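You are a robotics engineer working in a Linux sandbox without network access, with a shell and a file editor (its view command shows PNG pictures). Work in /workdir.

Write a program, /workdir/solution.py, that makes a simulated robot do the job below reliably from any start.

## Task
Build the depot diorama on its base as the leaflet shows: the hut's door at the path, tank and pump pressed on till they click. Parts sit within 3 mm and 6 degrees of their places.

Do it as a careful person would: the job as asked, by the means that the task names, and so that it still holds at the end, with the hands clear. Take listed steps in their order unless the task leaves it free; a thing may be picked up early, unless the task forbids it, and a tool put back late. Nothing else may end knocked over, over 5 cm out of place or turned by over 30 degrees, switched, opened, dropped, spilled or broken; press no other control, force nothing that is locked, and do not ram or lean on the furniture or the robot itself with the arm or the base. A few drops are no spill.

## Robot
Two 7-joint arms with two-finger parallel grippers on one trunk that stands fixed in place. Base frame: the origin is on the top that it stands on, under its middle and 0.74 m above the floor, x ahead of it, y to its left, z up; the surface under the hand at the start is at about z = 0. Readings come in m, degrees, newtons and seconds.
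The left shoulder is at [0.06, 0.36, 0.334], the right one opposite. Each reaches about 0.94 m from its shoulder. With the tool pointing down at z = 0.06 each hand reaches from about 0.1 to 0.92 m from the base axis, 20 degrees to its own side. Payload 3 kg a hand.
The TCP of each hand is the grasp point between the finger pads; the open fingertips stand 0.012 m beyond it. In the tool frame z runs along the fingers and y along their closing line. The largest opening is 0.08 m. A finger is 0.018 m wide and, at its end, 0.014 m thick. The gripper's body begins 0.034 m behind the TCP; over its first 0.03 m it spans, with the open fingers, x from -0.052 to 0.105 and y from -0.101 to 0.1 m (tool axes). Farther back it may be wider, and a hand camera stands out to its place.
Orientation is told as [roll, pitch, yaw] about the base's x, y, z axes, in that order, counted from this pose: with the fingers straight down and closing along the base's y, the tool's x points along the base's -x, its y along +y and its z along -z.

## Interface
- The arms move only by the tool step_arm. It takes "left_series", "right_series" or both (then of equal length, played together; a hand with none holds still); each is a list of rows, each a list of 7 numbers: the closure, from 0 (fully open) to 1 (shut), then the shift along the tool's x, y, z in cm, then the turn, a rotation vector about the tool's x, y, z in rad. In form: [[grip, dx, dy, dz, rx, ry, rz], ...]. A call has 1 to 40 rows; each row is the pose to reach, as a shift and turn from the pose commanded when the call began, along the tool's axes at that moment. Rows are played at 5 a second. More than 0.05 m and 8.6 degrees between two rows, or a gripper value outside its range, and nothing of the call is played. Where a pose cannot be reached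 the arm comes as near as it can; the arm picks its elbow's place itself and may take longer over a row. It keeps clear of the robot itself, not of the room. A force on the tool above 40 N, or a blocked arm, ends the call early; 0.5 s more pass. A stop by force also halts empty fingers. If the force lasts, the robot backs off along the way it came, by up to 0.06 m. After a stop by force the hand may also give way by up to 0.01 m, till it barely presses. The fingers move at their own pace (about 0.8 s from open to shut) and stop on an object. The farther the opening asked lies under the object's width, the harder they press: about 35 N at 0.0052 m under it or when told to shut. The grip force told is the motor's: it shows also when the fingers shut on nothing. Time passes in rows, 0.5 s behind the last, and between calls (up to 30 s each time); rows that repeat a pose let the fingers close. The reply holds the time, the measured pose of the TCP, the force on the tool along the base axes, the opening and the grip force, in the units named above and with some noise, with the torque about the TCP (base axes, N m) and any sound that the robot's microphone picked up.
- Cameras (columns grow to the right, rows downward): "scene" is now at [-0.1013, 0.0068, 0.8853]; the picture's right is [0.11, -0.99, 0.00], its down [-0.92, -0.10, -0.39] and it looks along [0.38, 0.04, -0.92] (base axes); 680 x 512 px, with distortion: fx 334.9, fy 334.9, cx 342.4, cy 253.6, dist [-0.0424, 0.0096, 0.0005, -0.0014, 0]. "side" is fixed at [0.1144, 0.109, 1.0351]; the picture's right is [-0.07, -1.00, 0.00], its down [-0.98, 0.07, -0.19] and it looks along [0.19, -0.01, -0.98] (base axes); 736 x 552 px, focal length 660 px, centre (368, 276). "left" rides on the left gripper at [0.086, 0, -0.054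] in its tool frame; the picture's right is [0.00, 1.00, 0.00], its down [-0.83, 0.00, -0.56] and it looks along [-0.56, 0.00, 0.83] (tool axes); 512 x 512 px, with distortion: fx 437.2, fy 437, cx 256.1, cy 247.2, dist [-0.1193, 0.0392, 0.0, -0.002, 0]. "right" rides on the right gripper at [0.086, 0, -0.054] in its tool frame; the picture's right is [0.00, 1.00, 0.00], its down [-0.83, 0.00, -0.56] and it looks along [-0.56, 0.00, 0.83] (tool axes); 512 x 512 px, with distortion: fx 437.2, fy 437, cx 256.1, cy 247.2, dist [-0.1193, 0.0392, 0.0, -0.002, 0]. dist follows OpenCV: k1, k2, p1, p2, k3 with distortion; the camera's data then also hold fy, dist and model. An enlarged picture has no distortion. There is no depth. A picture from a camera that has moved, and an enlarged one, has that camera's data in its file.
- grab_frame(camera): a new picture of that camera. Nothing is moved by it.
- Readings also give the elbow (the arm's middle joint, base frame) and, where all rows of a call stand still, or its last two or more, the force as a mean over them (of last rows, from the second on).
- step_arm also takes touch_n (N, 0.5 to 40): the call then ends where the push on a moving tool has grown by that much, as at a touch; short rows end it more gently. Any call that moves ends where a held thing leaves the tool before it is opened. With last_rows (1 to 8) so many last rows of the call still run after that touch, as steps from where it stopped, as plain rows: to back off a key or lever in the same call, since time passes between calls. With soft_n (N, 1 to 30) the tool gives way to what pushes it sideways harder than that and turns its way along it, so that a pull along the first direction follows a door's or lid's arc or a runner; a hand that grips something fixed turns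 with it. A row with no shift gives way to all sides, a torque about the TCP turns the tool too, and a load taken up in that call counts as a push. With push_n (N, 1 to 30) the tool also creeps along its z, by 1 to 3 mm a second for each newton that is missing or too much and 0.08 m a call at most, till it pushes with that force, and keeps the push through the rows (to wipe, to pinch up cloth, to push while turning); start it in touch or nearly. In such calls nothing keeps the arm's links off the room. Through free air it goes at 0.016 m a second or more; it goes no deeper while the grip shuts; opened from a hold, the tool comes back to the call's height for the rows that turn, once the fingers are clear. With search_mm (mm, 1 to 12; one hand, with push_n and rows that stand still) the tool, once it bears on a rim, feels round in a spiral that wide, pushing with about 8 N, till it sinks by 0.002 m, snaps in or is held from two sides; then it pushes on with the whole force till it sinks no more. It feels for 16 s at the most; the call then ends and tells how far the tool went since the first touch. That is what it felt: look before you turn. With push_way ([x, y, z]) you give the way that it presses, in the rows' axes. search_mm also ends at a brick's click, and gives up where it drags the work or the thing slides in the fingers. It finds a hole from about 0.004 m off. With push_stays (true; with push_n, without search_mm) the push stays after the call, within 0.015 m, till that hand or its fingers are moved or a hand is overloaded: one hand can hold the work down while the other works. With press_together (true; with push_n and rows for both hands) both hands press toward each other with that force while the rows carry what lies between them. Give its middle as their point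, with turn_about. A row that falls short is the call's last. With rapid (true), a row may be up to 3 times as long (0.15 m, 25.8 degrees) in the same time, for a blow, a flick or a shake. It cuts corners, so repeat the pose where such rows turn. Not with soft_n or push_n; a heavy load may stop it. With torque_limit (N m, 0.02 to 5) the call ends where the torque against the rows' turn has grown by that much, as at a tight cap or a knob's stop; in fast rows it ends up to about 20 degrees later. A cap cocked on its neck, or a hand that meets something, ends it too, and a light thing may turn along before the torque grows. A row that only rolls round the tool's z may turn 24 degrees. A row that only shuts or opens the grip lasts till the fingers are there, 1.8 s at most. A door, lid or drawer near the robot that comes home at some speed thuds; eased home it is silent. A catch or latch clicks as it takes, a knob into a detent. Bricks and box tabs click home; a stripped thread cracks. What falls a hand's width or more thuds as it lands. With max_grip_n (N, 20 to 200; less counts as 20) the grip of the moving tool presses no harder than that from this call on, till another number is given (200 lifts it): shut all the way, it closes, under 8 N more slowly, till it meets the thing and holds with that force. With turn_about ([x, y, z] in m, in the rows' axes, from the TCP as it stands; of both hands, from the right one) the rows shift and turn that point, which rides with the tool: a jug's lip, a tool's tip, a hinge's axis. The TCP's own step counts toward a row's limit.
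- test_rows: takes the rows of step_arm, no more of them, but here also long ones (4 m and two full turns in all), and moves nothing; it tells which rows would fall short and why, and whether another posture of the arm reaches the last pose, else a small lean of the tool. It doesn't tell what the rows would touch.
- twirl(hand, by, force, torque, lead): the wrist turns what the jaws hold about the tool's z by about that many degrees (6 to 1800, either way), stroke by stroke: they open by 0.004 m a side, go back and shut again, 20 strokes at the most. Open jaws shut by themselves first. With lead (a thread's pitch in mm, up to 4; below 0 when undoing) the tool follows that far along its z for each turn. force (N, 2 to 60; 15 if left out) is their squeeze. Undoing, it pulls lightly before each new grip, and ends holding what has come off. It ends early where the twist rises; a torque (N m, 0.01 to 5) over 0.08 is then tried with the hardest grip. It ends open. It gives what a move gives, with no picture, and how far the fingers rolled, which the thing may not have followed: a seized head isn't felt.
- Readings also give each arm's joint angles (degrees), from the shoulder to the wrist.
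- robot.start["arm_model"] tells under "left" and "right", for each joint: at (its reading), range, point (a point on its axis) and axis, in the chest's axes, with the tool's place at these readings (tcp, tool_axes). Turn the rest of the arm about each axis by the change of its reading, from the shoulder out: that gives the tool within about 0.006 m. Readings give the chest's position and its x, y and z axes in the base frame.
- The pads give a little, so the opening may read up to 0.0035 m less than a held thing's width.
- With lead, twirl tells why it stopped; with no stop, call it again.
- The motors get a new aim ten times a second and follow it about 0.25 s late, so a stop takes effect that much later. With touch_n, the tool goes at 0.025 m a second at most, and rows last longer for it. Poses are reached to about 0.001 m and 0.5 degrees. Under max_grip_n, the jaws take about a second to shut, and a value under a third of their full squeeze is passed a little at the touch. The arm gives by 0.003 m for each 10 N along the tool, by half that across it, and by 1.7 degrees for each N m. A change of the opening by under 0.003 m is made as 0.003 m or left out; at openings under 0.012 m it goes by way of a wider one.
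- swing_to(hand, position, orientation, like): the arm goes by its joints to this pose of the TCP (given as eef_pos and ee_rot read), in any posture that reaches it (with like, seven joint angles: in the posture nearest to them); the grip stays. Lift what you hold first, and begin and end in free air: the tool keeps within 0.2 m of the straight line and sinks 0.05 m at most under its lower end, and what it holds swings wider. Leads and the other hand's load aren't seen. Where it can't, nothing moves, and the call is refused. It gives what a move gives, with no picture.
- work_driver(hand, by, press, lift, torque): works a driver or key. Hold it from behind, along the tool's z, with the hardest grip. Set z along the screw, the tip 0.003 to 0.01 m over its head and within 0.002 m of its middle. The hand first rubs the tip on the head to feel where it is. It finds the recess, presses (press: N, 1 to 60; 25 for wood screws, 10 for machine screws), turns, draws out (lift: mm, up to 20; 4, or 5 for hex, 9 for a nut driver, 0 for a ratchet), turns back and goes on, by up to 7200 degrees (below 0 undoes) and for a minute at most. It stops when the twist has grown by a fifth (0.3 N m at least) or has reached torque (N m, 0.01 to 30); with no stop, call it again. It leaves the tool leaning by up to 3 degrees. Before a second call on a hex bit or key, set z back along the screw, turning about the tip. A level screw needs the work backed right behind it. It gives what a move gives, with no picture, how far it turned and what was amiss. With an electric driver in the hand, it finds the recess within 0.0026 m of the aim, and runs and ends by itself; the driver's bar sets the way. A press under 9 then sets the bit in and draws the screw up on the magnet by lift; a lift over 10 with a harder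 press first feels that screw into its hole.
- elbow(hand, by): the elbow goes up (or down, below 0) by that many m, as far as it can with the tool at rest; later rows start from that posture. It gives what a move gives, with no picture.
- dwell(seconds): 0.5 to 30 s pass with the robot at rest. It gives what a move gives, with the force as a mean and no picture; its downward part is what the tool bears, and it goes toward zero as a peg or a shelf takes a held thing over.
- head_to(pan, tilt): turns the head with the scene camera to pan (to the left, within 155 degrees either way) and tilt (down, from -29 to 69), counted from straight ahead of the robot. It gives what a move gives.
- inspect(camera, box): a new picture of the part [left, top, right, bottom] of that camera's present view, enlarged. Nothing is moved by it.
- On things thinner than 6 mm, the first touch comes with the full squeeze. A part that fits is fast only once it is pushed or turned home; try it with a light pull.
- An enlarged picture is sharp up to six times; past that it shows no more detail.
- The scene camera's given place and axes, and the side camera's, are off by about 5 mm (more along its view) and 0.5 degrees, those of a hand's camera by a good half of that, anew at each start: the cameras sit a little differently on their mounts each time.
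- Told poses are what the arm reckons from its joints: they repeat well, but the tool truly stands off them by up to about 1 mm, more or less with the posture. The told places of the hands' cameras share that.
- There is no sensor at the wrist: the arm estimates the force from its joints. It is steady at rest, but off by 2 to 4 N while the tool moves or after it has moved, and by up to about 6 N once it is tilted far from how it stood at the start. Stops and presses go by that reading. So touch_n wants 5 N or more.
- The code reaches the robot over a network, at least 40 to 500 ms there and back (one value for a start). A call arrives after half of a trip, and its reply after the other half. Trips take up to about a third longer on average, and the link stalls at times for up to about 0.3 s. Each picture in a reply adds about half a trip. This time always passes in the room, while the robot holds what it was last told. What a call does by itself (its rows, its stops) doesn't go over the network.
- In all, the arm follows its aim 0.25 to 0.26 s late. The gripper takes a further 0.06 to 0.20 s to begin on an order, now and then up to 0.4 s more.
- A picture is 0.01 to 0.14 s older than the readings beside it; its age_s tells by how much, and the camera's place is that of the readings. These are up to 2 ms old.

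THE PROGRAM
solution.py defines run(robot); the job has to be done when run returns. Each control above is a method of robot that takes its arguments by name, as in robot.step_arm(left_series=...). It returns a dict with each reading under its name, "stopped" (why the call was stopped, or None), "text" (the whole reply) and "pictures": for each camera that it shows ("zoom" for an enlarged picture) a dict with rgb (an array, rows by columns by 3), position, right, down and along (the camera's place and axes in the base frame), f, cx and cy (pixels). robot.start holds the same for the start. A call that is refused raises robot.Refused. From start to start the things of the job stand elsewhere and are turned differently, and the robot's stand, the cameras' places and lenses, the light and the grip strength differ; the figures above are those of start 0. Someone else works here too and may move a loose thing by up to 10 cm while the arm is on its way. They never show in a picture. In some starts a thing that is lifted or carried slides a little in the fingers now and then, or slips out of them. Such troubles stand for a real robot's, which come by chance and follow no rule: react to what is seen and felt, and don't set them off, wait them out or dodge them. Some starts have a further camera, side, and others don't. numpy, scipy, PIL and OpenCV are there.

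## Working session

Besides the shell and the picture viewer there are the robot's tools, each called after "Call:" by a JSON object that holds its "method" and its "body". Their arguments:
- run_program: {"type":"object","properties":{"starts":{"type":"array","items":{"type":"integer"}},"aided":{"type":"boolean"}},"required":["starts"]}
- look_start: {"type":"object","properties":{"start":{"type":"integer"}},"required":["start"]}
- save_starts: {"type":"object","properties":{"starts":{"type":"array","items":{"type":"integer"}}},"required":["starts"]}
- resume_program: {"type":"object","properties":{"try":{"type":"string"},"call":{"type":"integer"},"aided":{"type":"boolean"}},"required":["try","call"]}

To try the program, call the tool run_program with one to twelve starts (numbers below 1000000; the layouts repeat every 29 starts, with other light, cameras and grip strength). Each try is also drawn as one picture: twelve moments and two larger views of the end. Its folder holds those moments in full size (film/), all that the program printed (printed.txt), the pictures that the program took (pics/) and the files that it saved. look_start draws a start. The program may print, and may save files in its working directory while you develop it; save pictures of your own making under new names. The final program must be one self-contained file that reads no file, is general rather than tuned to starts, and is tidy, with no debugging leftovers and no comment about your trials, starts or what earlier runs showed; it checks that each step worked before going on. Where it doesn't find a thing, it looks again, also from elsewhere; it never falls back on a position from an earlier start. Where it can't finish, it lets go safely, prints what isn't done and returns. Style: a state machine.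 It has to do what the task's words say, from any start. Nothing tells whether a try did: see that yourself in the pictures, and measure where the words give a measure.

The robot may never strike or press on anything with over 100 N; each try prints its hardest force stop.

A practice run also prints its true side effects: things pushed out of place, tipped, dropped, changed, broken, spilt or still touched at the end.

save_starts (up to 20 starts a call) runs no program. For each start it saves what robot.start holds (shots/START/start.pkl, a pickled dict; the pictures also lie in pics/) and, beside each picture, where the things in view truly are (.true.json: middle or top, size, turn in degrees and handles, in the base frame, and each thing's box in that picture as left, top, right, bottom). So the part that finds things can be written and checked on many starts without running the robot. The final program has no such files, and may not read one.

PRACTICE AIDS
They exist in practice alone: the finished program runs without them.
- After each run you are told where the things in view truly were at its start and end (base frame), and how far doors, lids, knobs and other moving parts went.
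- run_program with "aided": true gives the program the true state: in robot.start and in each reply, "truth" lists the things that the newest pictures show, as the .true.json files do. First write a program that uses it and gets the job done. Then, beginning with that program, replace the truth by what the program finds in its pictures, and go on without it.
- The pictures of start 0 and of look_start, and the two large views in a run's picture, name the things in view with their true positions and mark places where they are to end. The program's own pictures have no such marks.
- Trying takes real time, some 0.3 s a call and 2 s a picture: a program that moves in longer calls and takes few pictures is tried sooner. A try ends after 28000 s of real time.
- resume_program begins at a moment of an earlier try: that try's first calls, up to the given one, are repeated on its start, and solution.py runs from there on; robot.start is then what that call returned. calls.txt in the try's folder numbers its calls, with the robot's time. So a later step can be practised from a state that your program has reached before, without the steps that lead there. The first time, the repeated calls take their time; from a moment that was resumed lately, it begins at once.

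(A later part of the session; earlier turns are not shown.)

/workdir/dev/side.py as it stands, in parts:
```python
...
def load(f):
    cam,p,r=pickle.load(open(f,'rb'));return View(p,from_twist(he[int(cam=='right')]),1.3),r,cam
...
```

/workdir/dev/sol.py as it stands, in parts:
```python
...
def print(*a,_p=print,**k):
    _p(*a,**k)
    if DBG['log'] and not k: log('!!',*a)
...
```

```bash
cd /workdir && python3 dev/lg.py 3 55-73 96-100 | cut -c1-190
```

```text
[55] PLAN pipe call=154 t=258 cpu=28
 move seat right cost 4.1 lean 22/68 w16.6 open29 grip [7.2 0. 36.2] rpy[-180. -67.5 -180.]
[56] REACH pipe call=154 t=258 cpu=28
 155 step_arm r [469.03 -372.97 167.67] F[0.9 0. 0.2] o28.6 rows2 T[0.07 0.09 -0.01] 
 156 swing_to r [505.7 -373.59 231.11] F[0.2 0. -1.1] o28.6 dq5 
 157 swing_to r [505.7 -373.19 71.41] F[-0.8 0.6 0.1] o28.6 dq1 
 fit#0 review yard board q=0.73 n=139 d=[2.65 1.18 -0.92] [-0.16 0.03 -0.09]
 fit#1 review tank q=0.81 n=178 d=[-5.04 -0.45 1.14] [-0.29 1.14 7.23]
 fit#2 review pipe q=0.95 n=68 d=[-2.29 0.49 -2.05] [-0.92 -2.48 -1.45]
 fit#3 review fence q=0.49 n=86 d=[7.45 -1.05 2.38] [0.18 -0.09 -24.64]
[57] GRASP pipe call=158 t=266 cpu=29
 159 step_arm r [495.47 -374.03 54.11] F[-0.2 0.8 0.] o28.6 rows3 T[0.04 -0.04 0.07] 
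 160 step_arm {'touch_n': 7} r [480.57 -371.23 15.31] F[0.9 0.6 -0.3] o28.6 rows9 T[0.12 0.1 -0.05] 
 161 step_arm r [480.27 -371.23 15.11] F[0.8 0.6 -0.2] o14.6 rows3 T[0.12 0.08 -0.04] 
 162 step_arm {'touch_n': 25} r [480.27 -370.93 50.31] F[-1. -0.1 -1.3] o14.6 rows7 T[0.03 -0.08 -0.04] 
[58] CARRY pipe call=162 t=275 cpu=29
 fit#0 measure_held pipe q=0.78 n=63 d=[-0.14 -0.57 -0.17] [0.13 1.37 2.14]
 fit#1 measure_held pipe q=0.91 n=67 d=[-1.42 0.06 -2.36] [-0.89 -6.09 0.29]
 164 swing_to r [508.98 -379.37 244.62] F[0.7 1. -1.4] o14.6 dq5 
 165 swing_to r [453.92 -369.67 423.03] F[0.3 0.9 -0.6] o14.6 dq1 
 166 swing_to r [494.83 -223.54 339.08] F[0.2 0.7 -0.3] o0.0 dq39 stopped (right hand): the held thing left the tool {'heard': 'thud', 'stopped (right hand)': 'the held thing left the tool; 
!! Could not see how it sits in the fingers and bring it to its goal: the right arm did not get there: stopped (right hand): the held thing left the tool; the commanded pose is now the measu
 move seat right cost 2.3 lean 22/62 w16.6 open29 grip [7.65 -0.03 38.47] rpy[-179.36 -61.36 179.24]
[59] RECOVER pipe call=166 t=282 cpu=29
[60] LOCATE pipe call=166 t=282 cpu=29
 167 swing_to r [331.56 -459.7 548.63] F[0.5 1.6 -0.6] o0.0 dq2 
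 fit#0 review base q=0.66 n=353 d=[0.76 2.27 -0.42] [-0.2 0.15 0.79]
 fit#1 review yard board q=0.83 n=204 d=[3.83 1.54 2.78] [0.19 -0.22 0.78]
 fit#2 review hut board q=0.74 n=221 d=[-4.81 0.11 5.08] [0.14 -0.2 0.41]
 fit#3 review leaflet q=0.86 n=289 d=[1.26 0.42 3.58] [0.33 0.99 -0.33]
 169 inspect {'camera': 'scene', 'box': [306, 208, 503, 357]} {'3.38 times; it has an f, cx and cy of its own': ''}
 fit#4 review base q=0.76 n=259 d=[-1.11 1.69 0.3] [-0.26 -0.03 0.63]
 fit#5 review yard board q=0.74 n=361 d=[5.71 -0.89 -2.71] [0.22 -0.7 0.82]
 170 inspect {'camera': 'scene', 'box': [160, 219, 364, 372]} {'3.27 times; it has an f, cx and cy of its own': ''}
 fit#6 review base q=0.77 n=321 d=[-0.77 1.69 -0.34] [-0.16 -0.27 0.62]
 fit#7 review hut board q=0.82 n=470 d=[-4.04 2.37 -1.01] [0.06 -0.41 0.43]
 171 inspect {'camera': 'scene', 'box': [301, 135, 475, 266]} {'3.84 times; it has an f, cx and cy of its own': ''}
 fit#8 review base q=0.77 n=227 d=[-1.93 1.77 1.19] [-0.26 0.11 0.66]
 fit#9 review yard board q=0.70 n=571 d=[2.34 1.25 2.46] [0.3 -0.27 0.66]
 fit#10 review leaflet q=0.72 n=360 d=[-5.01 0.61 3.1] [-0.25 1.19 -0.12]
 fit#11 search pipe q=0.63 n=38 d=[-4.19 0.2 9.35] [-0.34 0.01 -4.36]
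 fit#12 search pipe q=0.69 n=42 d=[-4.91 0.58 8.28] [-4.11 -1.15 -2.17]
 172 swing_to l [518.46 245.12 356.7] F[0.4 -1.1 0.4] o18.0 dq2 
 173 swing_to l [506.29 80.94 256.67] F[-1.6 0.3 2.3] o18.0 dq6 
 174 swing_to l [410.06 -71.99 165.14] F[0. -0.5 2.4] o18.0 dq2 
 fit#13 review yard board q=0.68 n=481 d=[3.37 -1.95 2.69] [0.17 -0.04 0.31]
 fit#14 review tank q=0.51 n=214 d=[-1.52 -1.12 -3.23] [-0.26 -0.69 -4.41]
 fit#15 review tree q=0.73 n=98 d=[-0.36 -0.16 -0.69] [-0.17 0.2 -0.53]
 fit#16 review pipe q=0.69 n=77 d=[0.71 -3.15 -0.14] [0.29 1.09 0.64]
[61] PLAN pipe call=175 t=295 cpu=33
 move offer right cost 7.2 lean 24/30 w10.1 open28 grip [11.12 0. 11.59] rpy[-0. -75. 0.]
[62] REACH pipe call=175 t=295 cpu=37
 176 step_arm r [331.96 -459.4 548.33] F[-0.1 1.9 -0.6] o28.0 rows2 T[-0.13 -0.05 0.06] 
 177 swing_to l [506.44 82.12 256.3] F[-0.5 0.1 0.3] o18.0 dq3 
 178 swing_to l [517.62 247.02 357.42] F[0.8 -1.7 0.5] o18.0 dq7 
 179 swing_to l [332.65 458.6 548.05] F[0. -0.6 1.3] o18.0 dq0 
 180 swing_to r [478.96 -330.3 362.12] F[0.2 0.3 -0.4] o28.0 dq1 
 181 swing_to r [425.2 -89.54 178.2] F[0.4 -0.6 0.5] o28.0 dq2 
 182 swing_to r [426.3 -89.24 78.7] F[1. 0.3 0.3] o28.0 dq3 
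 fit#0 review tree q=0.67 n=181 d=[-0.59 0.63 -0.36] [-0.02 -0.18 -1.73]
 fit#1 review pipe q=0.91 n=101 d=[0.17 0.18 -0.45] [3.56 1.59 -0.78]
[63] GRASP pipe call=183 t=314 cpu=38
 184 step_arm r [428.22 -95.55 61.26] F[0. -0.6 0.4] o28.0 rows3 T[0.22 0.1 0.01] 
 185 step_arm {'touch_n': 7} r [436.62 -112.15 23.86] F[0.3 0. -0.1] o28.0 rows9 T[0.08 0.17 -0.1] 
 186 step_arm r [436.42 -112.05 23.96] F[0.3 0. 0.1] o8.4 rows3 T[0.1 0.18 -0.1] 
 187 step_arm {'touch_n': 25} r [436.82 -112.15 58.26] F[0.2 -1.1 -0.3] o8.4 rows7 T[0.19 0.13 -0.01] 
[64] CARRY pipe call=187 t=323 cpu=38
 fit#0 measure_held pipe q=0.86 n=93 d=[-0.2 0.51 -0.48] [1.02 0.45 0.18]
 fit#1 measure_held pipe q=0.86 n=91 d=[-0.72 1.58 -3.09] [2.34 1.13 0.17]
 189 swing_to r [488.58 -57.5 270.25] F[-0.3 0. -1.2] o8.3 dq2 
 190 swing_to r [379.78 -11.1 309.87] F[0.4 1. 0.1] o8.3 dq2 
 move offer right cost 1.1 lean 24/31 w10.1 open28 grip [11.87 -0.01 12.58] rpy[0.09 -73.54 0.1]
[65] OFFER pipe call=190 t=331 cpu=40
 fit#0 measure_held pipe q=0.87 n=91 d=[-0. -0.1 -0.33] [-0.06 0.2 -0.16]
 fit#1 measure_held pipe q=0.88 n=92 d=[0.01 -0.8 -2.49] [-1.25 0.13 -0.16]
[66] PLAN pipe call=191 t=331 cpu=40
 move seat left cost 4.1 lean 90/15 w16.6 open22 grip [-0.78 -0. 37.9] rpy[180. 15. 180.]
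[67] REACH pipe call=191 t=331 cpu=42
 192 step_arm l [331.45 458.6 548.25] F[0.6 -0.8 0.3] o22.0 rows2 T[0.1 -0.13 -0.22] 
 193 swing_to l [386.29 191.84 415.5] F[-1.7 -1.7 0.3] o22.0 dq1 
 194 swing_to l [379.89 77.49 302.8] F[1.6 -1.5 2.5] o22.0 dq3 
 fit#0 reach pipe q=0.46 n=22 d=[0.34 -0.47 -0.5] [0.18 -0.04 0.46]
[68] GRASP pipe call=195 t=341 cpu=42
 196 step_arm l [379.15 58.59 303.92] F[-0.9 -0.8 1.2] o22.0 rows3 T[0.38 -0.36 0.1] 
 197 step_arm {'touch_n': 7} l [380.55 17.18 303.61] F[-0.4 -2.5 2.2] o22.0 rows9 T[0.48 -0.27 0.11] 
 198 step_arm l [380.05 17.18 303.51] F[-3. -2.6 2.5] o14.4 rows3 T[0.45 -0.32 0.11] 
 199 step_arm r [380.22 -10.2 309.44] F[0.8 1.4 0.2] o22.3 rows3 T[-0.26 -0.02 -0.02] 
 200 step_arm r [379.92 -42.5 360.54] F[0.7 2. -0.9] o22.3 rows8 T[-0.21 0.05 -0.08] 
 201 swing_to r [430.81 -228.08 442.66] F[0. 1.4 -0.4] o22.3 dq0 
 202 swing_to r [331.42 -459.57 547.94] F[0.1 1.7 -1.4] o22.3 dq0 
[69] CARRY pipe call=202 t=356 cpu=42
 fit#0 measure_held pipe q=0.82 n=24 d=[-0.15 -0.01 0.14] [-0.36 0.41 -0.78]
 fit#1 measure_held pipe q=0.76 n=34 d=[-0.12 -2.44 3.87] [5.28 0.54 -0.65]
 204 swing_to l [340.16 61.9 234.68] F[0. -2.4 -2.6] o14.4 dq2 
 205 swing_to l [388.29 118.18 243.89] F[0.2 -0.6 1.4] o14.4 dq2 
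 206 swing_to l [388.9 118.28 194.79] F[1. 0.6 2.] o14.4 dq1 
 move seat left cost 0.7 lean 90/14 w16.7 open22 grip [-0.86 -0.1 37.94] rpy[179.09 14.58 179.35]
[70] AIM pipe call=206 t=361 cpu=43
 fit#0 measure_held pipe q=0.70 n=141 d=[0.05 0.75 -0.02] [1.26 -0.23 0.65]
 fit#1 measure_held pipe q=0.61 n=143 d=[0.05 0.06 5.1] [-5.32 -0.06 0.15]
 fit#2 follow base q=0.79 n=300 d=[-0.64 -0.62 0.1] [0.01 0.02 0.28]
 fit#3 follow roof q=0.85 n=205 d=[-0.68 1.05 0.1] [0.06 -0.22 -0.23]
 208 step_arm l [386.63 118.66 166.8] F[-0.9 1.2 2.] o14.4 rows4 T[-0.03 0. 0.09] 
 210 inspect {'camera': 'left', 'box': [150, 191, 350, 391]} {'2.51 times; it has an f, cx and cy of its own': ''}
 fit#4 measure_held pipe q=0.70 n=349 d=[0. 0.27 0.04] [-0.09 -0.18 1.]
 fit#5 measure_held pipe q=0.69 n=315 d=[-0.38 -6.24 -1.38] [-5.49 0.15 0.98]
 fit#6 follow base q=0.76 n=351 d=[0.34 0.08 0.35] [-0.19 0.03 0.13]
 fit#7 follow roof q=0.78 n=517 d=[-0.01 -0.52 0.03] [0.01 -0.1 0.07]
 211 step_arm l [387.27 117.84 163.] F[-0.7 1.3 1.1] o14.4 rows3 T[-0.05 -0.07 0.11] 
 212 step_arm l [387.16 118.14 161.9] F[-0.8 0.6 0.6] o14.4 rows3 T[0.02 -0.08 0.11] 
 213 step_arm l [387.47 118.24 162.4] F[-1.2 -0.9 0.1] o14.4 rows3 T[0.09 0. 0.1] 
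[71] INSERT pipe call=213 t=369 cpu=43
 214 step_arm {'touch_n': 6} l [387.37 118.04 154.9] F[-0.1 -1.8 1.] o14.4 rows6 T[0.25 -0.16 0.17] 
 215 step_arm {'touch_n': 10} l [387.77 118.34 146.1] F[-1.1 -0.8 7.9] o14.3 rows4 T[0.16 -0.04 0.2] 
 216 step_arm {'push_n': 12} l [387.87 118.24 146.] F[-0.5 -0.7 11.6] o14.3 rows5 T[0.14 -0.06 0.2] 
 217 step_arm l [387.67 118.14 146.1] F[0.7 -0.9 5.9] o14.3 rows1 T[0.15 -0.07 0.19] 
 shortfall -1.7
[72] RELEASE pipe call=217 t=375 cpu=43
 fit#0 measure_held pipe q=0.71 n=98 d=[0.18 1.51 0.62] [5.99 -0.74 0.68]
 fit#1 measure_held pipe q=0.77 n=87 d=[-0.08 -1.43 -0.39] [7.94 -0.58 -0.31]
 fit#2 follow base q=0.71 n=197 d=[-0.13 -0.6 -0.36] [0.06 -0.04 -0.]
 fit#3 follow roof q=0.77 n=348 d=[0.65 0.39 -0.] [0.01 -0.03 0.07]
 219 step_arm l [387.62 118.04 145.76] F[0.9 -1.1 0.9] o29.2 rows3 T[0.08 -0.03 0.06] 
 220 step_arm l [387.92 134.24 201.56] F[0.2 -3.1 0.5] o29.2 rows8 T[0.29 -0.05 0.02] 
 on seat [-1.52 0.15 -1.91]mm [0.3 7.88 -0.51]deg [1.3 -2.1 7.9] False
[73] CHECK pipe call=220 t=380 cpu=44
 fit#0 follow base q=0.78 n=326 d=[-0.09 0.38 -0.04] [0.1 0.04 -0.12]
 fit#1 follow roof q=0.75 n=327 d=[-0.49 0.09 0.02] [-0.02 -0.03 0.09]
 fit#2 seated pipe q=0.62 n=78 d=[0.03 0.17 -1.46] [0.47 -0.48 -0.05]
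 fit#3 seated pipe q=0.60 n=77 d=[0.01 -0.21 0.08] [0.67 -0.43 -0.12]
 on seat [-0.34 0.2 -1.46]mm [0.46 0.48 -0.05]deg [0.2 -1.5 0.7] False
[96] PLAN pump call=274 t=464 cpu=49
 move seat left cost 1.0 lean 0/0 w19.0 open31 grip [0. -0. 34.] rpy[180. 0. 180.]
[97] REACH pump call=274 t=464 cpu=51
 275 step_arm l [397.74 -9.97 173.88] F[-0.7 -1.7 -0.1] o31.1 rows2 T[0.19 -0.1 -0.1] 
 276 swing_to l [307.7 -263.74 201.58] F[-0.8 -0.7 1.4] o31.1 dq0 
 277 swing_to l [307.7 -263.84 102.08] F[2.1 -0.7 1.5] o31.1 dq1 
 fit#0 review yard board q=0.68 n=436 d=[-0.41 -0.54 -0.47] [0.01 0.15 -0.01]
 fit#1 review pump q=0.80 n=263 d=[-0.33 -0.25 0.42] [0.28 0.16 2.36]
[98] GRASP pump call=278 t=471 cpu=51
 279 step_arm l [307.48 -263.93 83.55] F[0. 0.3 2.2] o31.1 rows3 T[0.15 -0.07 0.06] 
 280 step_arm {'touch_n': 7} l [308.58 -264.53 41.85] F[-1.1 -2. 1.6] o31.1 rows9 T[0.1 0. -0.04] 
 281 step_arm l [307.38 -264.23 41.75] F[-1.2 -2.3 2.] o16.6 rows3 T[0.16 -0.08 -0.09] 
 282 step_arm {'touch_n': 25} l [307.68 -264.83 77.15] F[0.1 -1.9 0.7] o16.6 rows7 T[0.19 -0.02 -0.21] 
[99] CARRY pump call=282 t=480 cpu=51
 fit#0 measure_held pump q=0.68 n=300 d=[-0.11 0.14 -0.29] [0.87 0.67 0.23]
 fit#1 measure_held pump q=0.69 n=294 d=[0.04 -0.41 -0.78] [1.28 0.8 0.25]
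 284 swing_to l [307.63 -264.47 236.66] F[0. -1.8 1.2] o16.6 dq1 
 285 swing_to l [318.62 -218.99 239.56] F[0.1 -0.3 0.] o0.0 dq46 stopped (left hand): the held thing left the tool {'heard': 'thud', 'stopped (left hand)': 'the held thing left the tool; the
!! Could not see how it sits in the fingers and bring it to its goal: the left arm did not get there: stopped (left hand): the held thing left the tool; the commanded pose is now the measure
 move seat left cost 0.5 lean 0/1 w19.0 open31 grip [-0.13 0.01 34.22] rpy[179.5 0.82 179.75]
[100] RECOVER pump call=285 t=484 cpu=51
```

```bash
cd /workdir && cat src/h_space.py
```

```text
# --------------------------------------------------- free space and the ways

PARK = {hand: np.radians([out, -25, 0, -110, 0, 55, 0]) for hand, out in zip(HANDS, (20, -20))}
AT_EASE = np.radians([0, 10, 0, -120, 0, 130, 0])
JOINT_EFFORT = np.array([1, 1, 0.8, 0.8, 0.5, 0.5, 0.3])
CRUISE_HEIGHT, CRUISE_GAP, LOW_TOLL = 0.17, 0.022, 250
BACK_OFF, LIFT = 0.06, 0.035


class Obstacles:
    """Points on all that stands on the table, and on what may stand at the wall beside the kit."""

    def __init__(self, room, but=(), more=()):
        things = [t for t in room.things if t.local is not None and not t.held]
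        centres = np.array([t.centre for t in things if t.kind not in FIXTURES] + [np.zeros(3)])
        to_kit = cKDTree(centres[:, :2])
        bank = lattice((0.48, -1.1), (0.78, 1.1), 0.025).reshape(-1, 2)
        bank = np.c_[bank, np.minimum(1.9 * (bank[:, 0] - 0.47), 0.27)][to_kit.query(bank)[0] > 0.2]
        heaps = room.heaps[to_kit.query(room.heaps[:, :2])[0] > 0.06]
        for thing in things:
            if thing.kind in FIXTURES:
                bank, heaps = bank[~thing.covers(bank)], heaps[~thing.covers(heaps)]
        skins = np.vstack([apply(t.pose, t.solid.skin[(t.solid.skin[:, 2] > 0.011) | (t.kind not in FIXTURES)])
                           for t in things if t not in but] + [MAST.skin, room.stands, *more])
        self.wall = max(0.71, skins[:, 0].max(), centres[:, 0].max() + 0.08)
        self.points = np.vstack([skins, bank, heaps])
        self.tree = cKDTree(self.points, 32, compact_nodes=False, balanced_tree=False)

    def distance(self, points):
        nearest = self.tree.query(points, distance_upper_bound=0.12)[0]
        return np.minimum.reduce([nearest, points[..., 2] - BOARD_TOP * MM, self.wall - points[..., 0]])

    def near(self, point, radius):
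        return self.points[cdist([point], self.points)[0] < radius]


def load_balls(opening, solid=None, pose=None):
    """Centres, in the tool's frame, of small balls that cover the fingers and what they hold."""
    centres = [(0, side * (opening / 2 + y), z) for side in (-1, 1) for y, z in ((0.007, 0.002), (0.018, -0.02))]
    if solid is None:
        return np.array(centres)
    sparse = solid.skin[np.unique(np.round(solid.skin / 0.022), axis=0, return_index=True)[1]]
    return np.vstack([centres, apply(pose, sparse)])


class Space:
    """Where one arm can go, with the other in a given posture."""

    def __init__(self, rig, hand, obstacles, rival_posture):
        self.arm, self.obstacles = rig.arms[hand], obstacles
        rival = rig.arms[other(hand)]
        self.rival = rival.balls(rival.frames(rival_posture))[0]

    def gaps(self, postures, load=None):
        """For each posture, the arm's least gap and its lowest point. The hand counts only with a load."""
        frames = self.arm.frames(postures)
        balls = self.arm.balls(frames)
        counted = (BALL_LINK >= 2) & (~HAND_BALLS | (load is not None))
        centres, sizes, own = balls[:, counted], BALL_SIZE[counted], 1.5 * own_room(balls)
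        if load is not None:
            held = np.einsum('nij,kj->nki', frames[:, -1, :3, :3], load) + frames[:, -1, None, :3, 3]
            centres, sizes = np.concatenate([centres, held], 1), np.r_[sizes, np.full(len(load), 0.011)]
            trunk = BALL_LINK <= 3
            apart = np.linalg.norm(held[:, :, None] - balls[:, None, trunk], axis=-1) - BALL_SIZE[trunk]
            own = np.minimum(own, apart.min((1, 2)))
        to_rival = (cdist(centres.reshape(-1, 3), self.rival) - BALL_SIZE).min(1).reshape(len(centres), -1)
        room = np.minimum(self.obstacles.distance(centres), to_rival) - sizes
        return np.minimum(room.min(1), own), (centres[..., 2] - sizes).min(1)

    def postures(self, tool, load=None):
        """The postures that reach a pose with room to spare, and their costs; the easiest first."""
        postures = self.arm.solve(tool)
        if not len(postures):
            return postures, np.zeros(0)
        gaps = self.gaps(postures, load)[0]
        costs = (((postures - AT_EASE) ** 2) @ [0.05, 0.1, 0.3, 0.1, 0.2, 0.1, 0.02]
                 + 4 * np.maximum(0.3 - self.arm.spare(postures), 0) + 40 * np.maximum(0.04 - gaps, 0)
                 + 3 * np.maximum(postures[:, 3] + 0.9, 0))
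        order = [i for i in np.argsort(costs) if gaps[i] > 0.012]
        return postures[order], costs[order]

    def ways_out(self, posture):
        """Postures on the way up from one, straight and slanting away from the arm's stand."""
        tool = self.arm.tool(posture)
        away, found = unit((tool[:3, 3] - self.arm.shoulder) * [1, 1, 0]), []
        for way in (Z, unit(Z + away), unit(Z - away / 2), unit(Z / 4 + away)):
            passed = [posture]
            for far in (0.05, 0.1, 0.16):
                passed = self.arm.follow(passed[-1], [shift(*way * (far - less)) @ tool for less in (0.025, 0)])
                if passed is None:
                    break
                found.append(passed[-1])
        return found

    def toll(self, a, b, load, least):
        """What a swing costs beside its length: nothing if it is high and clear, infinity if it is barred.

        Near its two ends, it may be as tight as least allows.
        """
        postures = np.linspace(a, b, int(np.abs(b - a) @ JOINT_EFFORT / 0.07) + 3)
        rising = np.arange(len(postures)) * MM
        least = np.minimum(np.minimum(least[0] + rising, least[1] + rising[::-1]), CRUISE_GAP)
        if np.any(self.gaps(postures[2::5], load)[0] < least[2::5]):
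            return np.inf
        gaps, lowest = self.gaps(postures, load)
        sideways = np.linalg.norm(np.diff(self.track(postures), axis=0), axis=1)
        return np.inf if np.any(gaps < least) else (LOW_TOLL * sideways @ np.maximum(CRUISE_HEIGHT - lowest[1:], 0)
                                                    + 10 * np.maximum(1.5 * CRUISE_GAP - gaps, 0).sum())

    def track(self, postures):
        """Coordinates in which a step is as long as the hand's sideways sweep."""
        tools = self.arm.frames(postures)[:, -1]
        return np.c_[tools[:, :2, 3], 0.05 * tools[:, :2, 1]]

    def estimates(self, nodes, load):
        """The lengths of the swings between postures, and the tolls that their ends let expect."""
        track, low = self.track(nodes), CRUISE_HEIGHT - self.gaps(nodes, load)[1]
        under = np.mean([np.maximum(share * low + (1 - share) * low[:, None], 0) for share in np.arange(0.05, 1, 0.1)], 0)
        return cdist(nodes * JOINT_EFFORT, nodes * JOINT_EFFORT) + 0.5, LOW_TOLL * cdist(track, track) * under

    def wriggle(self, posture, load, dice):
        """Postures that lead from a tight one, by small steps, to more room."""
        found = [posture]
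        for _ in range(8):
            steps = dice.normal(0, 0.07, (60, 7)) / JOINT_EFFORT
            tries = np.clip(found[-1] + steps, self.arm.low + 0.05, self.arm.high - 0.05)
            gaps, lowest = self.gaps(tries, load)
            halfway = self.gaps((tries + found[-1]) / 2, load)[0]
            found.append(tries[np.argmax(np.minimum(gaps, 0.05) + np.minimum(halfway, 0.03) + 0.2 * np.minimum(lowest, CRUISE_HEIGHT))])
        return found[1:]

    def route(self, start, goal, load):
        """Postures through which the arm can swing from start to goal, or None."""
        nodes, dice = np.array([start, goal]), np.random.default_rng(0)
        tightest, vias = self.gaps(nodes, load)[0].min(), self.ways_out(start) + self.ways_out(goal)
        for end in (start, goal):
            place = self.arm.tool(end)[:3, 3] - self.arm.shoulder
            vias += [np.r_[np.arctan2(place[1], place[0]), np.radians(bend), end[6]]
                     for bend in ((-10, 0, -125, 0, 115), (-30, 0, -135, 0, 105))]
            vias += [end + np.radians([0, -lift, 0, stretch, 0, 0, 0]) for lift, stretch in ((12, 0), (25, 0), (8, 12), (15, 25))]
        tolls = {}
        for spread in (0.2, 0.3, 0.5, 0.7, 0.4):
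            vias = np.clip(vias, self.arm.low + 0.05, self.arm.high - 0.05)
            nodes = np.vstack([nodes, vias[self.gaps(vias, load)[0] > min(CRUISE_GAP, tightest)]])
            least = np.minimum(self.gaps(nodes, load)[0] - 3 * MM, CRUISE_GAP)
            lengths, expected = self.estimates(nodes, load)
            for _ in range(150):
                costs = lengths + 1.2 * expected + 0.3 + 0.002 * len(tolls) * lengths ** 2
                for (i, j), toll in tolls.items():
                    costs[i, j] = costs[j, i] = lengths[i, j] + toll
                before, path = dijkstra(costs, indices=1, return_predecessors=True)[1], [0]
                if before[0] < 0:
                    break
                while path[-1] != 1:
                    path.append(before[path[-1]])
                fresh = [(i, j) for i, j in map(sorted, zip(path, path[1:])) if (i, j) not in tolls]
                if not fresh:
                    return nodes[path]
                for i, j in fresh:
                    tolls[i, j] = self.toll(nodes[i], nodes[j], load, least[[i, j]])
            vias = np.vstack([self.wriggle(start, load, dice), self.wriggle(goal, load, dice),
                              dice.choice(nodes, (30, 2)).mean(1) + dice.normal(0, spread, (30, 7))])
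        return None

    def legs(self, a, b):
        """A swing cut into legs on which the tool keeps near a straight line."""
        middle = (a + b) / 2
        places = self.arm.frames([a, middle, b])[:, -1, :3, 3]
        if np.linalg.norm(places[1] - places[::2].mean(0)) < 0.04 and (np.abs(b - a) * JOINT_EFFORT).max() < 1:
            return [b]
        return self.legs(a, middle) + self.legs(middle, b)
```

Call:
{"method": "run_program", "body": {"starts": [0,1]}}

```text
start 0: the program ran to its end; ended at 765 s after 499 calls; force stops 0; side effects: none; picture: runs/017_start0/film.png
truly, at the start (base frame, m): diorama base middle [0.341, 0.143, 0.034], turned -98.0 degrees; door wall middle [0.353, 0.423, 0.036], turned -94.0 degrees; window wall middle [0.457, 0.416, 0.036], turned -94.0 degrees; end wall middle [0.302, 0.427, 0.036], turned -94.0 degrees; end wall middle [0.405, 0.42, 0.036], turned -94.0 degrees; hut roof middle [0.118, 0.164, 0.024], turned 141.0 degrees; stove pipe middle [0.491, -0.18, 0.011], turned 25.0 degrees; tower trestle middle [0.16, 0.008, 0.048], turned 146.0 degrees; telegraph pole middle [0.458, -0.071, 0.078], turned -95.0 degrees; fir tree middle [0.423, -0.205, 0.071], turned 12.0 degrees; picket fence middle [0.214, -0.064, 0.033], turned -95.0 degrees; picket fence middle [0.274, -0.069, 0.033], turned -95.0 degrees; water tank middle [0.342, -0.148, 0.029], turned 160.0 degrees; fuel pump middle [0.045, -0.116, 0.009], turned -166.0 degrees; diorama leaflet middle [0.622, 0.11, 0.133], turned -97.0 degrees; yard parts board middle [0.332, -0.112, 0.012], turned -95.0 degrees
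truly, at the end (base frame, m): diorama base middle [0.341, 0.143, 0.034], turned -98.0 degrees; door wall middle [0.357, 0.204, 0.052], turned 82.0 degrees; window wall middle [0.424, 0.194, 0.052], turned 82.0 degrees; end wall middle [0.384, 0.15, 0.052], turned 172.0 degrees; end wall middle [0.397, 0.249, 0.052], turned 172.0 degrees; hut roof middle [0.391, 0.2, 0.097], turned 82.0 degrees; stove pipe middle [0.391, 0.2, 0.128], turned -154.0 degrees; tower trestle middle [0.388, 0.074, 0.058], turned 173.0 degrees; telegraph pole middle [0.322, 0.263, 0.08], turned -97.0 degrees; fir tree middle [0.321, 0.041, 0.073], turned 145.0 degrees; picket fence middle [0.248, 0.062, 0.035], turned -98.0 degrees; picket fence middle [0.259, 0.152, 0.035], turned 83.0 degrees; water tank middle [0.388, 0.074, 0.115], turned -30.0 degrees; fuel pump middle [0.309, 0.119, 0.05], turned 1.0 degrees
solution.py:2159: UserWarning: Gimbal lock detected. Setting third angle to zero since it is not possible to uniquely determine all angles.
  self.state = self.advance()
Could not see how it sits in the fingers and bring it to its goal: swing_to was refused: it found no way there; nothing moved.
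Could not ease it in and push it home: the fence does not go in.
Could not let go and back off: the fence is not in its seat.
Could not let go and back off: the fence is not in its seat.
The diorama is built.

start 1: the program ran to its end; ended at 716 s after 440 calls; force stops 0; side effects: none; picture: runs/017_start1/film.png
truly, at the start (base frame, m): diorama base middle [0.329, 0.283, 0.034], turned -28.0 degrees; door wall middle [0.386, 0.557, 0.036], turned -94.0 degrees; window wall middle [0.489, 0.549, 0.036], turned -94.0 degrees; end wall middle [0.334, 0.56, 0.036], turned -94.0 degrees; end wall middle [0.437, 0.553, 0.036], turned -94.0 degrees; hut roof middle [0.139, 0.533, 0.024], turned 39.0 degrees; stove pipe middle [0.311, -0.12, 0.006], turned 70.0 degrees; tower trestle middle [0.048, 0.189, 0.048], turned -4.0 degrees; telegraph pole middle [0.464, 0.061, 0.078], turned -94.0 degrees; fir tree middle [0.383, 0.067, 0.071], turned 6.0 degrees; picket fence middle [0.22, 0.062, 0.033], turned -94.0 degrees; picket fence middle [0.28, 0.058, 0.033], turned -94.0 degrees; water tank middle [0.412, -0.013, 0.029], turned 121.0 degrees; fuel pump middle [0.291, -0.054, 0.017], turned 102.0 degrees; hut parts board middle [0.364, 0.558, 0.011], turned -94.0 degrees; diorama leaflet middle [0.631, 0.254, 0.133], turned -93.0 degrees
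truly, at the end (base frame, m): diorama base middle [0.329, 0.283, 0.034], turned -28.0 degrees; door wall middle [0.278, 0.319, 0.052], turned 152.0 degrees; window wall middle [0.309, 0.379, 0.052], turned -28.0 degrees; end wall middle [0.338, 0.326, 0.052], turned -118.0 degrees; end wall middle [0.249, 0.372, 0.052], turned -117.0 degrees; hut roof middle [0.294, 0.348, 0.097], turned -28.0 degrees; stove pipe middle [0.294, 0.348, 0.128], turned -13.0 degrees; tower trestle middle [0.409, 0.304, 0.058], turned 62.0 degrees; telegraph pole middle [0.21, 0.307, 0.08], turned -28.0 degrees; fir tree middle [0.418, 0.23, 0.073], turned 116.0 degrees; picket fence middle [0.372, 0.168, 0.035], turned -28.0 degrees; picket fence middle [0.293, 0.21, 0.035], turned 152.0 degrees; water tank middle [0.409, 0.304, 0.115], turned 37.0 degrees; fuel pump middle [0.34, 0.245, 0.05], turned 10.0 degrees
Could not see how it sits in the fingers and bring it to its goal: swing_to was refused: it found no way there; nothing moved.
Could not see how it sits in the fingers and bring it to its goal: swing_to was refused: it found no way there; nothing moved.
The diorama is built.
```

```bash
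cd /workdir; ls runs/017_start0 runs/017_start0/film | head -40; python3 dev/lg.py 0; python3 dev/lg.py 1; ls runs/007_start0 | tr '\n' ' '; du -sh runs; df -h . | tail -1
```

```text
runs/017_start0:
calls.txt
film
film.png
log.txt
pics
printed.txt
solution.py
state

runs/017_start0/film:
00_0s.png
01_33s.png
02_69s.png
03_95s.png
04_138s.png
05_195s.png
06_259s.png
07_362s.png
08_501s.png
09_586s.png
10_688s.png
11_765s.png

[4] t=20 LOCATE: l1.8/7/8 sf-0.2  [0.1 0. 0.3] unfelt
[14] t=62 LOCATE: l0.9/7/8 sf0.5  [0.1 -0.4 0.5] 
[24] t=102 LOCATE: r1.4/16/15 sf0.1  [0.2 -0.2 0.3] 
[34] t=153 LOCATE: r1.4/15/15 sf5.7  [0.3 -0. 0.4] unfelt
[44] t=195 LOCATE: r0.7/0/0 sf1.8  [0.2 1.7 0.5] unfelt PRESS[53]  [0.7 1.7 0.2] 
[56] t=252 LOCATE: r5.0/23/45 OFFER[61] l1.8/45/0 sf-2.8  [0.2 -1.2 0.8] unfelt
[71] t=329 LOCATE: r0.4/0/0 sf-0.3  [0.4 0.1 0.4] 
[81] t=375 LOCATE: l0.4/1/0 sf-0.2  [0.1 -0.8 0.9] 
[91] t=426 LOCATE: r5.7/0/79 ![95]swing_to was refused: it found no way there; nothing moved. OFFER[98] l6.4/62/23 sf-2.0  [0.5 -0.7 0.3] 
[108] t=520 LOCATE: r0.3/1/0 sf-0.4  [0.2 0.2 0.5] 
[118] t=563 LOCATE: r0.2/0/0 sf-0.0  [0.2 0.4 0.6] 
[128] t=598 LOCATE: r2.4/15/15 sf-0.4  [0.1 0.7 0.4] 
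[138] t=636 LOCATE: r2.8/8/7 S ![144]the fence does not go in. sf12.3 sf11.6 ![149]the fence is not in its seat. sf10.2 ![154]the fence is not in its seat. sf0.2  [0.3 0.5 0.2] 
[162] t=738 INSPECT:
[164] t=760 INSPECT:
[165] t=760 FINISH: ![165]!! The diorama is built.

[4] t=35 LOCATE: l2.5/8/7 ![8]swing_to was refused: it found no way there; nothing moved. sf0.3  [0.3 -0.5 0.2] 
[16] t=94 LOCATE: l5.4/30/30 sf0.2  [0.2 -0.4 0.5] 
[26] t=147 LOCATE: l2.7/15/15 sf0.1  [0.3 -0. 0.6] 
[36] t=192 LOCATE: l3.1/30/30 sf-0.6  [0.3 -0.1 0.3] 
[46] t=235 LOCATE: l2.9/45/45 sf1.0  [0.9 1.5 0.4] 
[56] t=276 LOCATE: l4.4/21/67 sf-1.5  [0.5 -4. 0.9] 
[66] t=326 LOCATE: r1.5/23/23 ![70]swing_to was refused: it found no way there; nothing moved. sf-1.2  [0.5 -1.1 1.1] 
[78] t=388 LOCATE: r0.6/8/7 sf-0.2  [0.4 -0.3 1.1] 
[88] t=432 LOCATE: l5.5/21/30 OFFER[93] r3.2/53/8 sf-3.4  [0.3 -0. 0.2] 
[103] t=512 LOCATE: r0.2/0/0 sf0.1  [0.2 0.2 0.5] 
[113] t=551 LOCATE: r1.5/15/15 sf2.9  [0.2 0.3 0.1] unfelt
[123] t=590 LOCATE: r2.2/16/15 sf0.0  [0.3 0.2 0.2] 
[133] t=629 LOCATE: r2.8/23/22 sf0.5  [0.4 0.7 0.3] 
[143] t=670 INSPECT:
[145] t=707 INSPECT:
[146] t=707 FINISH: ![146]!! The diorama is built.
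calls.txt door0.pkl door0.png door1.pkl door1.png door2.pkl door2.png door3.pkl door3.png door4.pkl door4.png door5.pkl door5.png end0.pkl end0.png end1.pkl end1.png end2.pkl end2.png end3.pkl end3.png end4.pkl end4.png end5.pkl end5.png fence0.pkl fence0.png fence0f.pkl fence0f.png fence1.pkl fence1.png fence1f.pkl fence1f.png fence2.pkl fence2.png fence2f.pkl fence2f.png fence3.pkl fence3.png fence3f.pkl fence3f.png fence4.pkl fence4.png fence4f.pkl fence4f.png film.png hand0.pkl hand0.png hand0z.pkl hand0z.png hand1.pkl hand1.png hand1z.pkl hand1z.png hand2.pkl hand2.png hand2z.pkl hand2z.png hand3.pkl hand3.png hand3z.pkl hand3z.png pipe0.pkl pipe0.png pipe0f.pkl pipe0f.png pipe1.pkl pipe1.png pipe1f.pkl pipe1f.png pipe2.pkl pipe2.png pipe2f.pkl pipe2f.png pole0.pkl pole0.png pole0f.pkl pole0f.png pole1.pkl pole1.png pole1f.pkl pole1f.png pole2.pkl pole2.png pole2f.pkl pole2f.png pole3.pkl pole3.png pole3f.pkl pole3f.png printed.txt pump1.pkl pump1.png pump1f.pkl pump1f.png pump2.pkl pump2.png pump2f.pkl pump2f.png rbase0.pkl rbase0.png rbase0_0.pkl rbase0_0.png rbase0_1.pkl rbase0_1.png rbase0_2.pkl rbase0_2.png rbase0_3.pkl rbase0_3.png rbase1.pkl rbase1.png rbase1_0.pkl rbase1_0.png rbase1_1.pkl rbase1_1.png rbase1_2.pkl rbase1_2.png rbase1_3.pkl rbase1_3.png rbase2.pkl rbase2.png rbase2_0.pkl rbase2_0.png rbase2_1.pkl rbase2_1.png rbase2_2.pkl rbase2_2.png rbase2_3.pkl rbase2_3.png rbase3.pkl rbase3.png rbase3_0.pkl rbase3_0.png rbase3_1.pkl rbase3_1.png rbase3_2.pkl rbase3_2.png rbase3_3.pkl rbase3_3.png rbase4.pkl rbase4.png rbase4_0.pkl rbase4_0.png rbase4_1.pkl rbase4_1.png rbase4_2.pkl rbase4_2.png rbase4_3.pkl rbase4_3.png rbase5.pkl rbase5.png rbase5_0.pkl rbase5_0.png rbase5_1.pkl rbase5_1.png rbase5_2.pkl rbase5_2.png rbase5_3.pkl rbase5_3.png roof0.pkl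 roof0.png roof0f.pkl roof0f.png roof1.pkl roof1.png roof1f.pkl roof1f.png roof3.pkl roof3.png roof3f.pkl roof3f.png scene.pkl scene.png solution.py tank1.pkl tank1.png tank1f.pkl tank1f.png tank2.pkl tank2.png tank2f.pkl tank2f.png tree2.pkl tree2.png tree2f.pkl tree2f.png trestle0.pkl trestle0.png trestle0f.pkl trestle0f.png trestle1.pkl trestle1.png trestle1f.pkl trestle1f.png trestle3.pkl trestle3.png trestle3f.pkl trestle3f.png trestle4.pkl trestle4.png trestle4f.pkl trestle4f.png walls0.pkl walls0.png walls1.pkl walls1.png walls2.pkl walls2.png walls3.pkl walls3.png walls4.pkl walls4.png walls5.pkl walls5.png window0.pkl window0.png window1.pkl window1.png window2.pkl window2.png window3.pkl window3.png window4.pkl window4.png window5.pkl window5.png yard0f.pkl yard0f.png yard1f.pkl yard1f.png 1.9G	runs
/dev/vda        252G  3.6G   78G   5% /
```

```bash
cd /workdir && grep -n "def roof" -A22 src/b_shapes.py; grep -n "def pipe" -A6 src/b_shapes.py;  grep -n "def fence" -A10 src/b_shapes.py; python3 - <<'EOF'
import pickle
T=pickle.load(open('/workdir/dev/truth0.pkl','rb'))
for t in T[3]: print({k:v for k,v in t.items() if k not in('box',)})
EOF
cat dev/mont.py
```

```text
{'name': 'diorama base', 'centre': [0.343, 0.056, 0.034], 'size': [0.28, 0.204, 0.068], 'yaw': -92.0, 'tilt': 0, 'foot_top_z': [0.0, 0.068]}
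{'name': 'door wall', 'centre': [0.38, 0.317, 0.036], 'size': [0.094, 0.005, 0.056], 'yaw': -89.0, 'tilt': 0, 'foot_top_z': [0.008, 0.064]}
{'name': 'window wall', 'centre': [0.484, 0.319, 0.036], 'size': [0.094, 0.005, 0.056], 'yaw': -89.0, 'tilt': 0, 'foot_top_z': [0.008, 0.064]}
{'name': 'end wall', 'centre': [0.328, 0.316, 0.036], 'size': [0.062, 0.005, 0.056], 'yaw': -89.0, 'tilt': 0, 'foot_top_z': [0.008, 0.064]}
{'name': 'end wall', 'centre': [0.432, 0.318, 0.036], 'size': [0.062, 0.005, 0.056], 'yaw': -89.0, 'tilt': 0, 'foot_top_z': [0.008, 0.064]}
{'name': 'hut roof', 'centre': [0.112, 0.2, 0.024], 'size': [0.11, 0.078, 0.048], 'yaw': 50.0, 'tilt': 0, 'foot_top_z': [0.0, 0.048]}
{'name': 'stove pipe', 'centre': [0.467, -0.37, 0.006], 'size': [0.016, 0.016, 0.041], 'yaw': -102.0, 'tilt': 85, 'foot_top_z': [-0.007, 0.02]}
{'name': 'tower trestle', 'centre': [0.188, -0.068, 0.048], 'size': [0.046, 0.046, 0.095], 'yaw': -103.0, 'tilt': 0, 'foot_top_z': [0.0, 0.095]}
{'name': 'telegraph pole', 'centre': [0.49, -0.157, 0.078], 'size': [0.04, 0.008, 0.14], 'yaw': -89.0, 'tilt': 0, 'foot_top_z': [0.008, 0.148]}
{'name': 'fir tree', 'centre': [0.422, -0.156, 0.071], 'size': [0.048, 0.048, 0.126], 'yaw': -113.0, 'tilt': 0, 'foot_top_z': [0.008, 0.134]}
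{'name': 'picket fence', 'centre': [0.246, -0.175, 0.033], 'size': [0.074, 0.006, 0.05], 'yaw': -89.0, 'tilt': 0, 'foot_top_z': [0.008, 0.058]}
{'name': 'picket fence', 'centre': [0.306, -0.174, 0.033], 'size': [0.074, 0.006, 0.05], 'yaw': -89.0, 'tilt': 0, 'foot_top_z': [0.008, 0.058]}
{'name': 'water tank', 'centre': [0.357, -0.277, 0.029], 'size': [0.046, 0.046, 0.042], 'yaw': -7.0, 'tilt': 0, 'foot_top_z': [0.008, 0.05]}
{'name': 'fuel pump', 'centre': [0.307, -0.264, 0.034], 'size': [0.02, 0.02, 0.051], 'yaw': -89.0, 'tilt': 0, 'foot_top_z': [0.008, 0.059]}
{'name': 'diorama leaflet', 'centre': [0.635, -0.012, 0.133], 'size': [0.42, 0.193, 0.265], 'yaw': -88.0, 'tilt': 0, 'foot_top_z': [0.0, 0.265]}
{'name': 'nose case', 'centre': [0.465, -0.515, 0.024], 'size': [0.058, 0.058, 0.032], 'yaw': -89.0, 'tilt': 0, 'foot_top_z': [0.008, 0.04]}
import sys,cv2,numpy as np
def mont(files,out,cols=3,w=660,label=True):
    ims=[]
    for f in files:
        im=cv2.imread(f) if isinstance(f,str) else f
        h=int(im.shape[0]*w/im.shape[1])
        im=cv2.resize(im,(w,h),interpolation=cv2.INTER_AREA if w<im.shape[1] else cv2.INTER_CUBIC)
        if label and isinstance(f,str): cv2.putText(im,f[-34:],(3,14),0,0.45,(0,255,255),1)
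        ims.append(im)
    H=max(i.shape[0] for i in ims)
    ims=[np.pad(i,((0,H-i.shape[0]),(0,0),(0,0))) for i in ims]
    while len(ims)%cols: ims.append(np.zeros_like(ims[0]))
    cv2.imwrite(out,np.vstack([np.hstack(ims[i:i+cols]) for i in range(0,len(ims),cols)]))
if __name__=='__main__':
    mont(sys.argv[4:],sys.argv[1],int(sys.argv[2]),int(sys.argv[3]))
```

```bash
cd /workdir && grep -n "^def \|^[A-Z_, ]* =" src/b_shapes.py | cut -c1-110 | sed -n 8,60p; sed -n '/^def .*roof/,/^def /p' src/b_shapes.py; sed -n '/^def .*fence/,/^def /p' src/b_shapes.py; grep -n "'pipe'" src/b_shapes.py | head -3;  ls runs/017_start0/pics | tail -8; cat dev/fits.py dev/viz.py
```

```text
36:def prism(outline, z0, z1):
41:def rod(a, b, radius):
47:def fan(material, outline, z):
137:GROUND = 24.0
138:HUT = (-62.0, 42.0)
139:TOWER = (62.0, 56.0)
140:PUMP_PIN = (28.2, -28.0)
141:TREE_HOLE = (104.0, -6.0)
142:POLE_SOCKET = (-116.0, -34.0)
143:FENCE_SEATS = ((2.2, -82.0), (92.2, -82.0))
144:SQUARE = list(itertools.product((-1, 1), repeat=2))
145:LAWNS = (
163:def make_base():
187:def make_wall(length, windows):
200:def make_roof():
211:def make_trestle():
221:def make_tank():
229:def make_pump():
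238:def make_pipe():
243:def make_tree():
248:def make_pole():
258:def make_fence():
267:def make_board(holders):
274:def make_leaflet():
283:def make_mast():
289:def make_fingers(opening):
300:WALLS = ('window wall', 'end wall', 'door wall')
301:FIXTURES = ('base', 'yard board', 'hut board', 'leaflet')
302:BOARD_TOP = 8
303:HOLDERS = {'hut board': (('window wall', 0, 125), ('end wall', 0, 73), ('door wall', 0, 21), ('end wall', 
305:SOLIDS = {
314:PALM = Solid([('robot', block((-21, 21), (-101, 101), (-112, -35)))])
315:TABLE = Solid([('table', block((-100, 800), (-1500, 1500), (-30, 0)))])
316:MAST = make_mast()
319:FOLDS = {**dict.fromkeys(SOLIDS, 2), **dict.fromkeys(('pipe', 'tank', 'pump', 'tree'), 0), 'trestle': 4,
322:LIES = {'pipe': ((Y, 84.3),), 'pump': ((Y, 91.4),), 'trestle': ((Y, 87.5), (Y, 154)),
326:LOOKS = {**SOLIDS, 'leaflet': Solid(SOLIDS['leaflet'].pieces[2:4] + [('paper', block((-92, 168), (-96, -95
def make_roof():
    def section(points, half):
        return np.array([(x, y, z) for x in (-half, half) for y, z in points], float)
    pieces = [('gable', section([(-39, 8), (39, 8), (0, 31)], 55)),
              ('gable', slab(0, 0, 93, 61, 0, 8)),
              ('brick', slab(0, 0, 22, 22, 22, 48)),
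              ('hole', lathe([(5.3, 48), (5.3, 48 + FILM)]))]
    pieces += [('tile', section([(s * 40, 7.4), (s * 40.6, 8.5), (0, 32.3), (0, 31)], 56.5)) for s in (-1, 1)]
    return Solid(pieces)


def make_trestle():
def make_fence():
    pieces = [('picket', lathe([(1.8, 0), (3, 1.8), (3, 48.2), (1.8, 50)], x, 0)) for x in (-28, 28)]
    pieces += [('picket', slab(0, 0, 70, 3, z, z + 3)) for z in (23, 37)]
    outline = ((-2, 18), (2, 18), (2, 44), (0, 47), (-2, 44))
    for k in (-5, -3, -2, -1, 0, 1, 2, 3, 5):
        pieces.append(('picket', np.array([(7 * k + x, y, z) for x, z in outline for y in (-2.4, 2.4)])))
    return Solid(pieces, 2)


def make_board(holders):
307:    'end wall': make_wall(62, (0,)), 'roof': make_roof(), 'pipe': make_pipe(),
319:FOLDS = {**dict.fromkeys(SOLIDS, 2), **dict.fromkeys(('pipe', 'tank', 'pump', 'tree'), 0), 'trestle': 4,
322:LIES = {'pipe': ((Y, 84.3),), 'pump': ((Y, 91.4),), 'trestle': ((Y, 87.5), (Y, 154)),
542_right.json
542_right.png
544_right.json
544_right.png
546_right.json
546_right.png
548_right.json
548_right.png
"""python3 dev/fits.py RUN n:k[:view] ... -> /tmp/o.png overlays of logged fits"""
from viz import *
import glob
def rundir(r): return glob.glob(f'/workdir/runs/*{r}')[-1] if 'start' in r else sorted(glob.glob(f'/workdir/runs/*_start{r}'))[-1]
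def load_fit(r,n,k):
    f=undump(f'{rundir(r)}/state/{int(n):03d}_fits.pkl')[int(k)]
    for v,e in zip(f['views'],f['eyes']): v.camera.correction=inverse(v.told)@e
    return f
def load_state(r,n): return undump(f'{rundir(r)}/state/{int(n):03d}.pkl')[1]
if __name__=='__main__':
    ims=[];r=sys.argv[1]
    for a in sys.argv[2:]:
        if ':' not in a: r=a;continue
        n,k,*v=a.split(':');f=load_fit(r,n,k);ims.append(draw(f['views'][int(v[0]) if v else 0],f['solid'],f['pose'],f['around'],slack=f['k'].get('slack',0)))
    mont(ims,'/tmp/o.png',min(len(ims),3 if len(ims)!=4 else 4),380 if len(ims)==4 else 500)
import sys; sys.path.insert(0,'/workdir/dev')
from sol import *
import pickle,time
from mont import mont
np.set_printoptions(precision=2,suppress=True,linewidth=170)
def draw(view,solid,pose,around=(),im=None,gain=1.25,slack=0):
    im=np.clip(view.image[...,::-1]*gain,0,255).astype(np.uint8).copy() if im is None else im
    o=Outline(view,solid,pose,around,600)
    if len(o.points)>0:
        o.search(6);ok=(o.merit*np.exp(-.5*(o.misses(pose)/max(1.3,(.00025+slack)/o.scale))**2)).max(1)>.35
        for p,k in zip(o.pixels,ok): cv2.circle(im,tuple((p*16).round().astype(int)),14,(0,255,0) if k else (0,0,255),-1,cv2.LINE_AA,4)
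    return im
KIND={'diorama base':'base','hut roof':'roof','stove pipe':'pipe','tower trestle':'trestle','telegraph pole':'pole','fir tree':'tree','picket fence':'fence','water tank':'tank','fuel pump':'pump','diorama leaflet':'leaflet','yard parts board':'yard board','hut parts board':'hut board','door wall':'door wall','end wall':'end wall','window wall':'window wall'}
def upright(t):
    k=KIND[t['name']];return frame(at=t['centre'])@turn(Z,t['yaw'])@shift(0,0,-t['size'][2]/2)
```

```bash
cd /workdir && rm -f /tmp/o.png && python3 dev/mont.py /tmp/o.png 4 400 runs/017_start0/pics/54{2,4,6,8}_right.png runs/007_start0/door{0,1,3,4}.png
```

```text
(no output)
```

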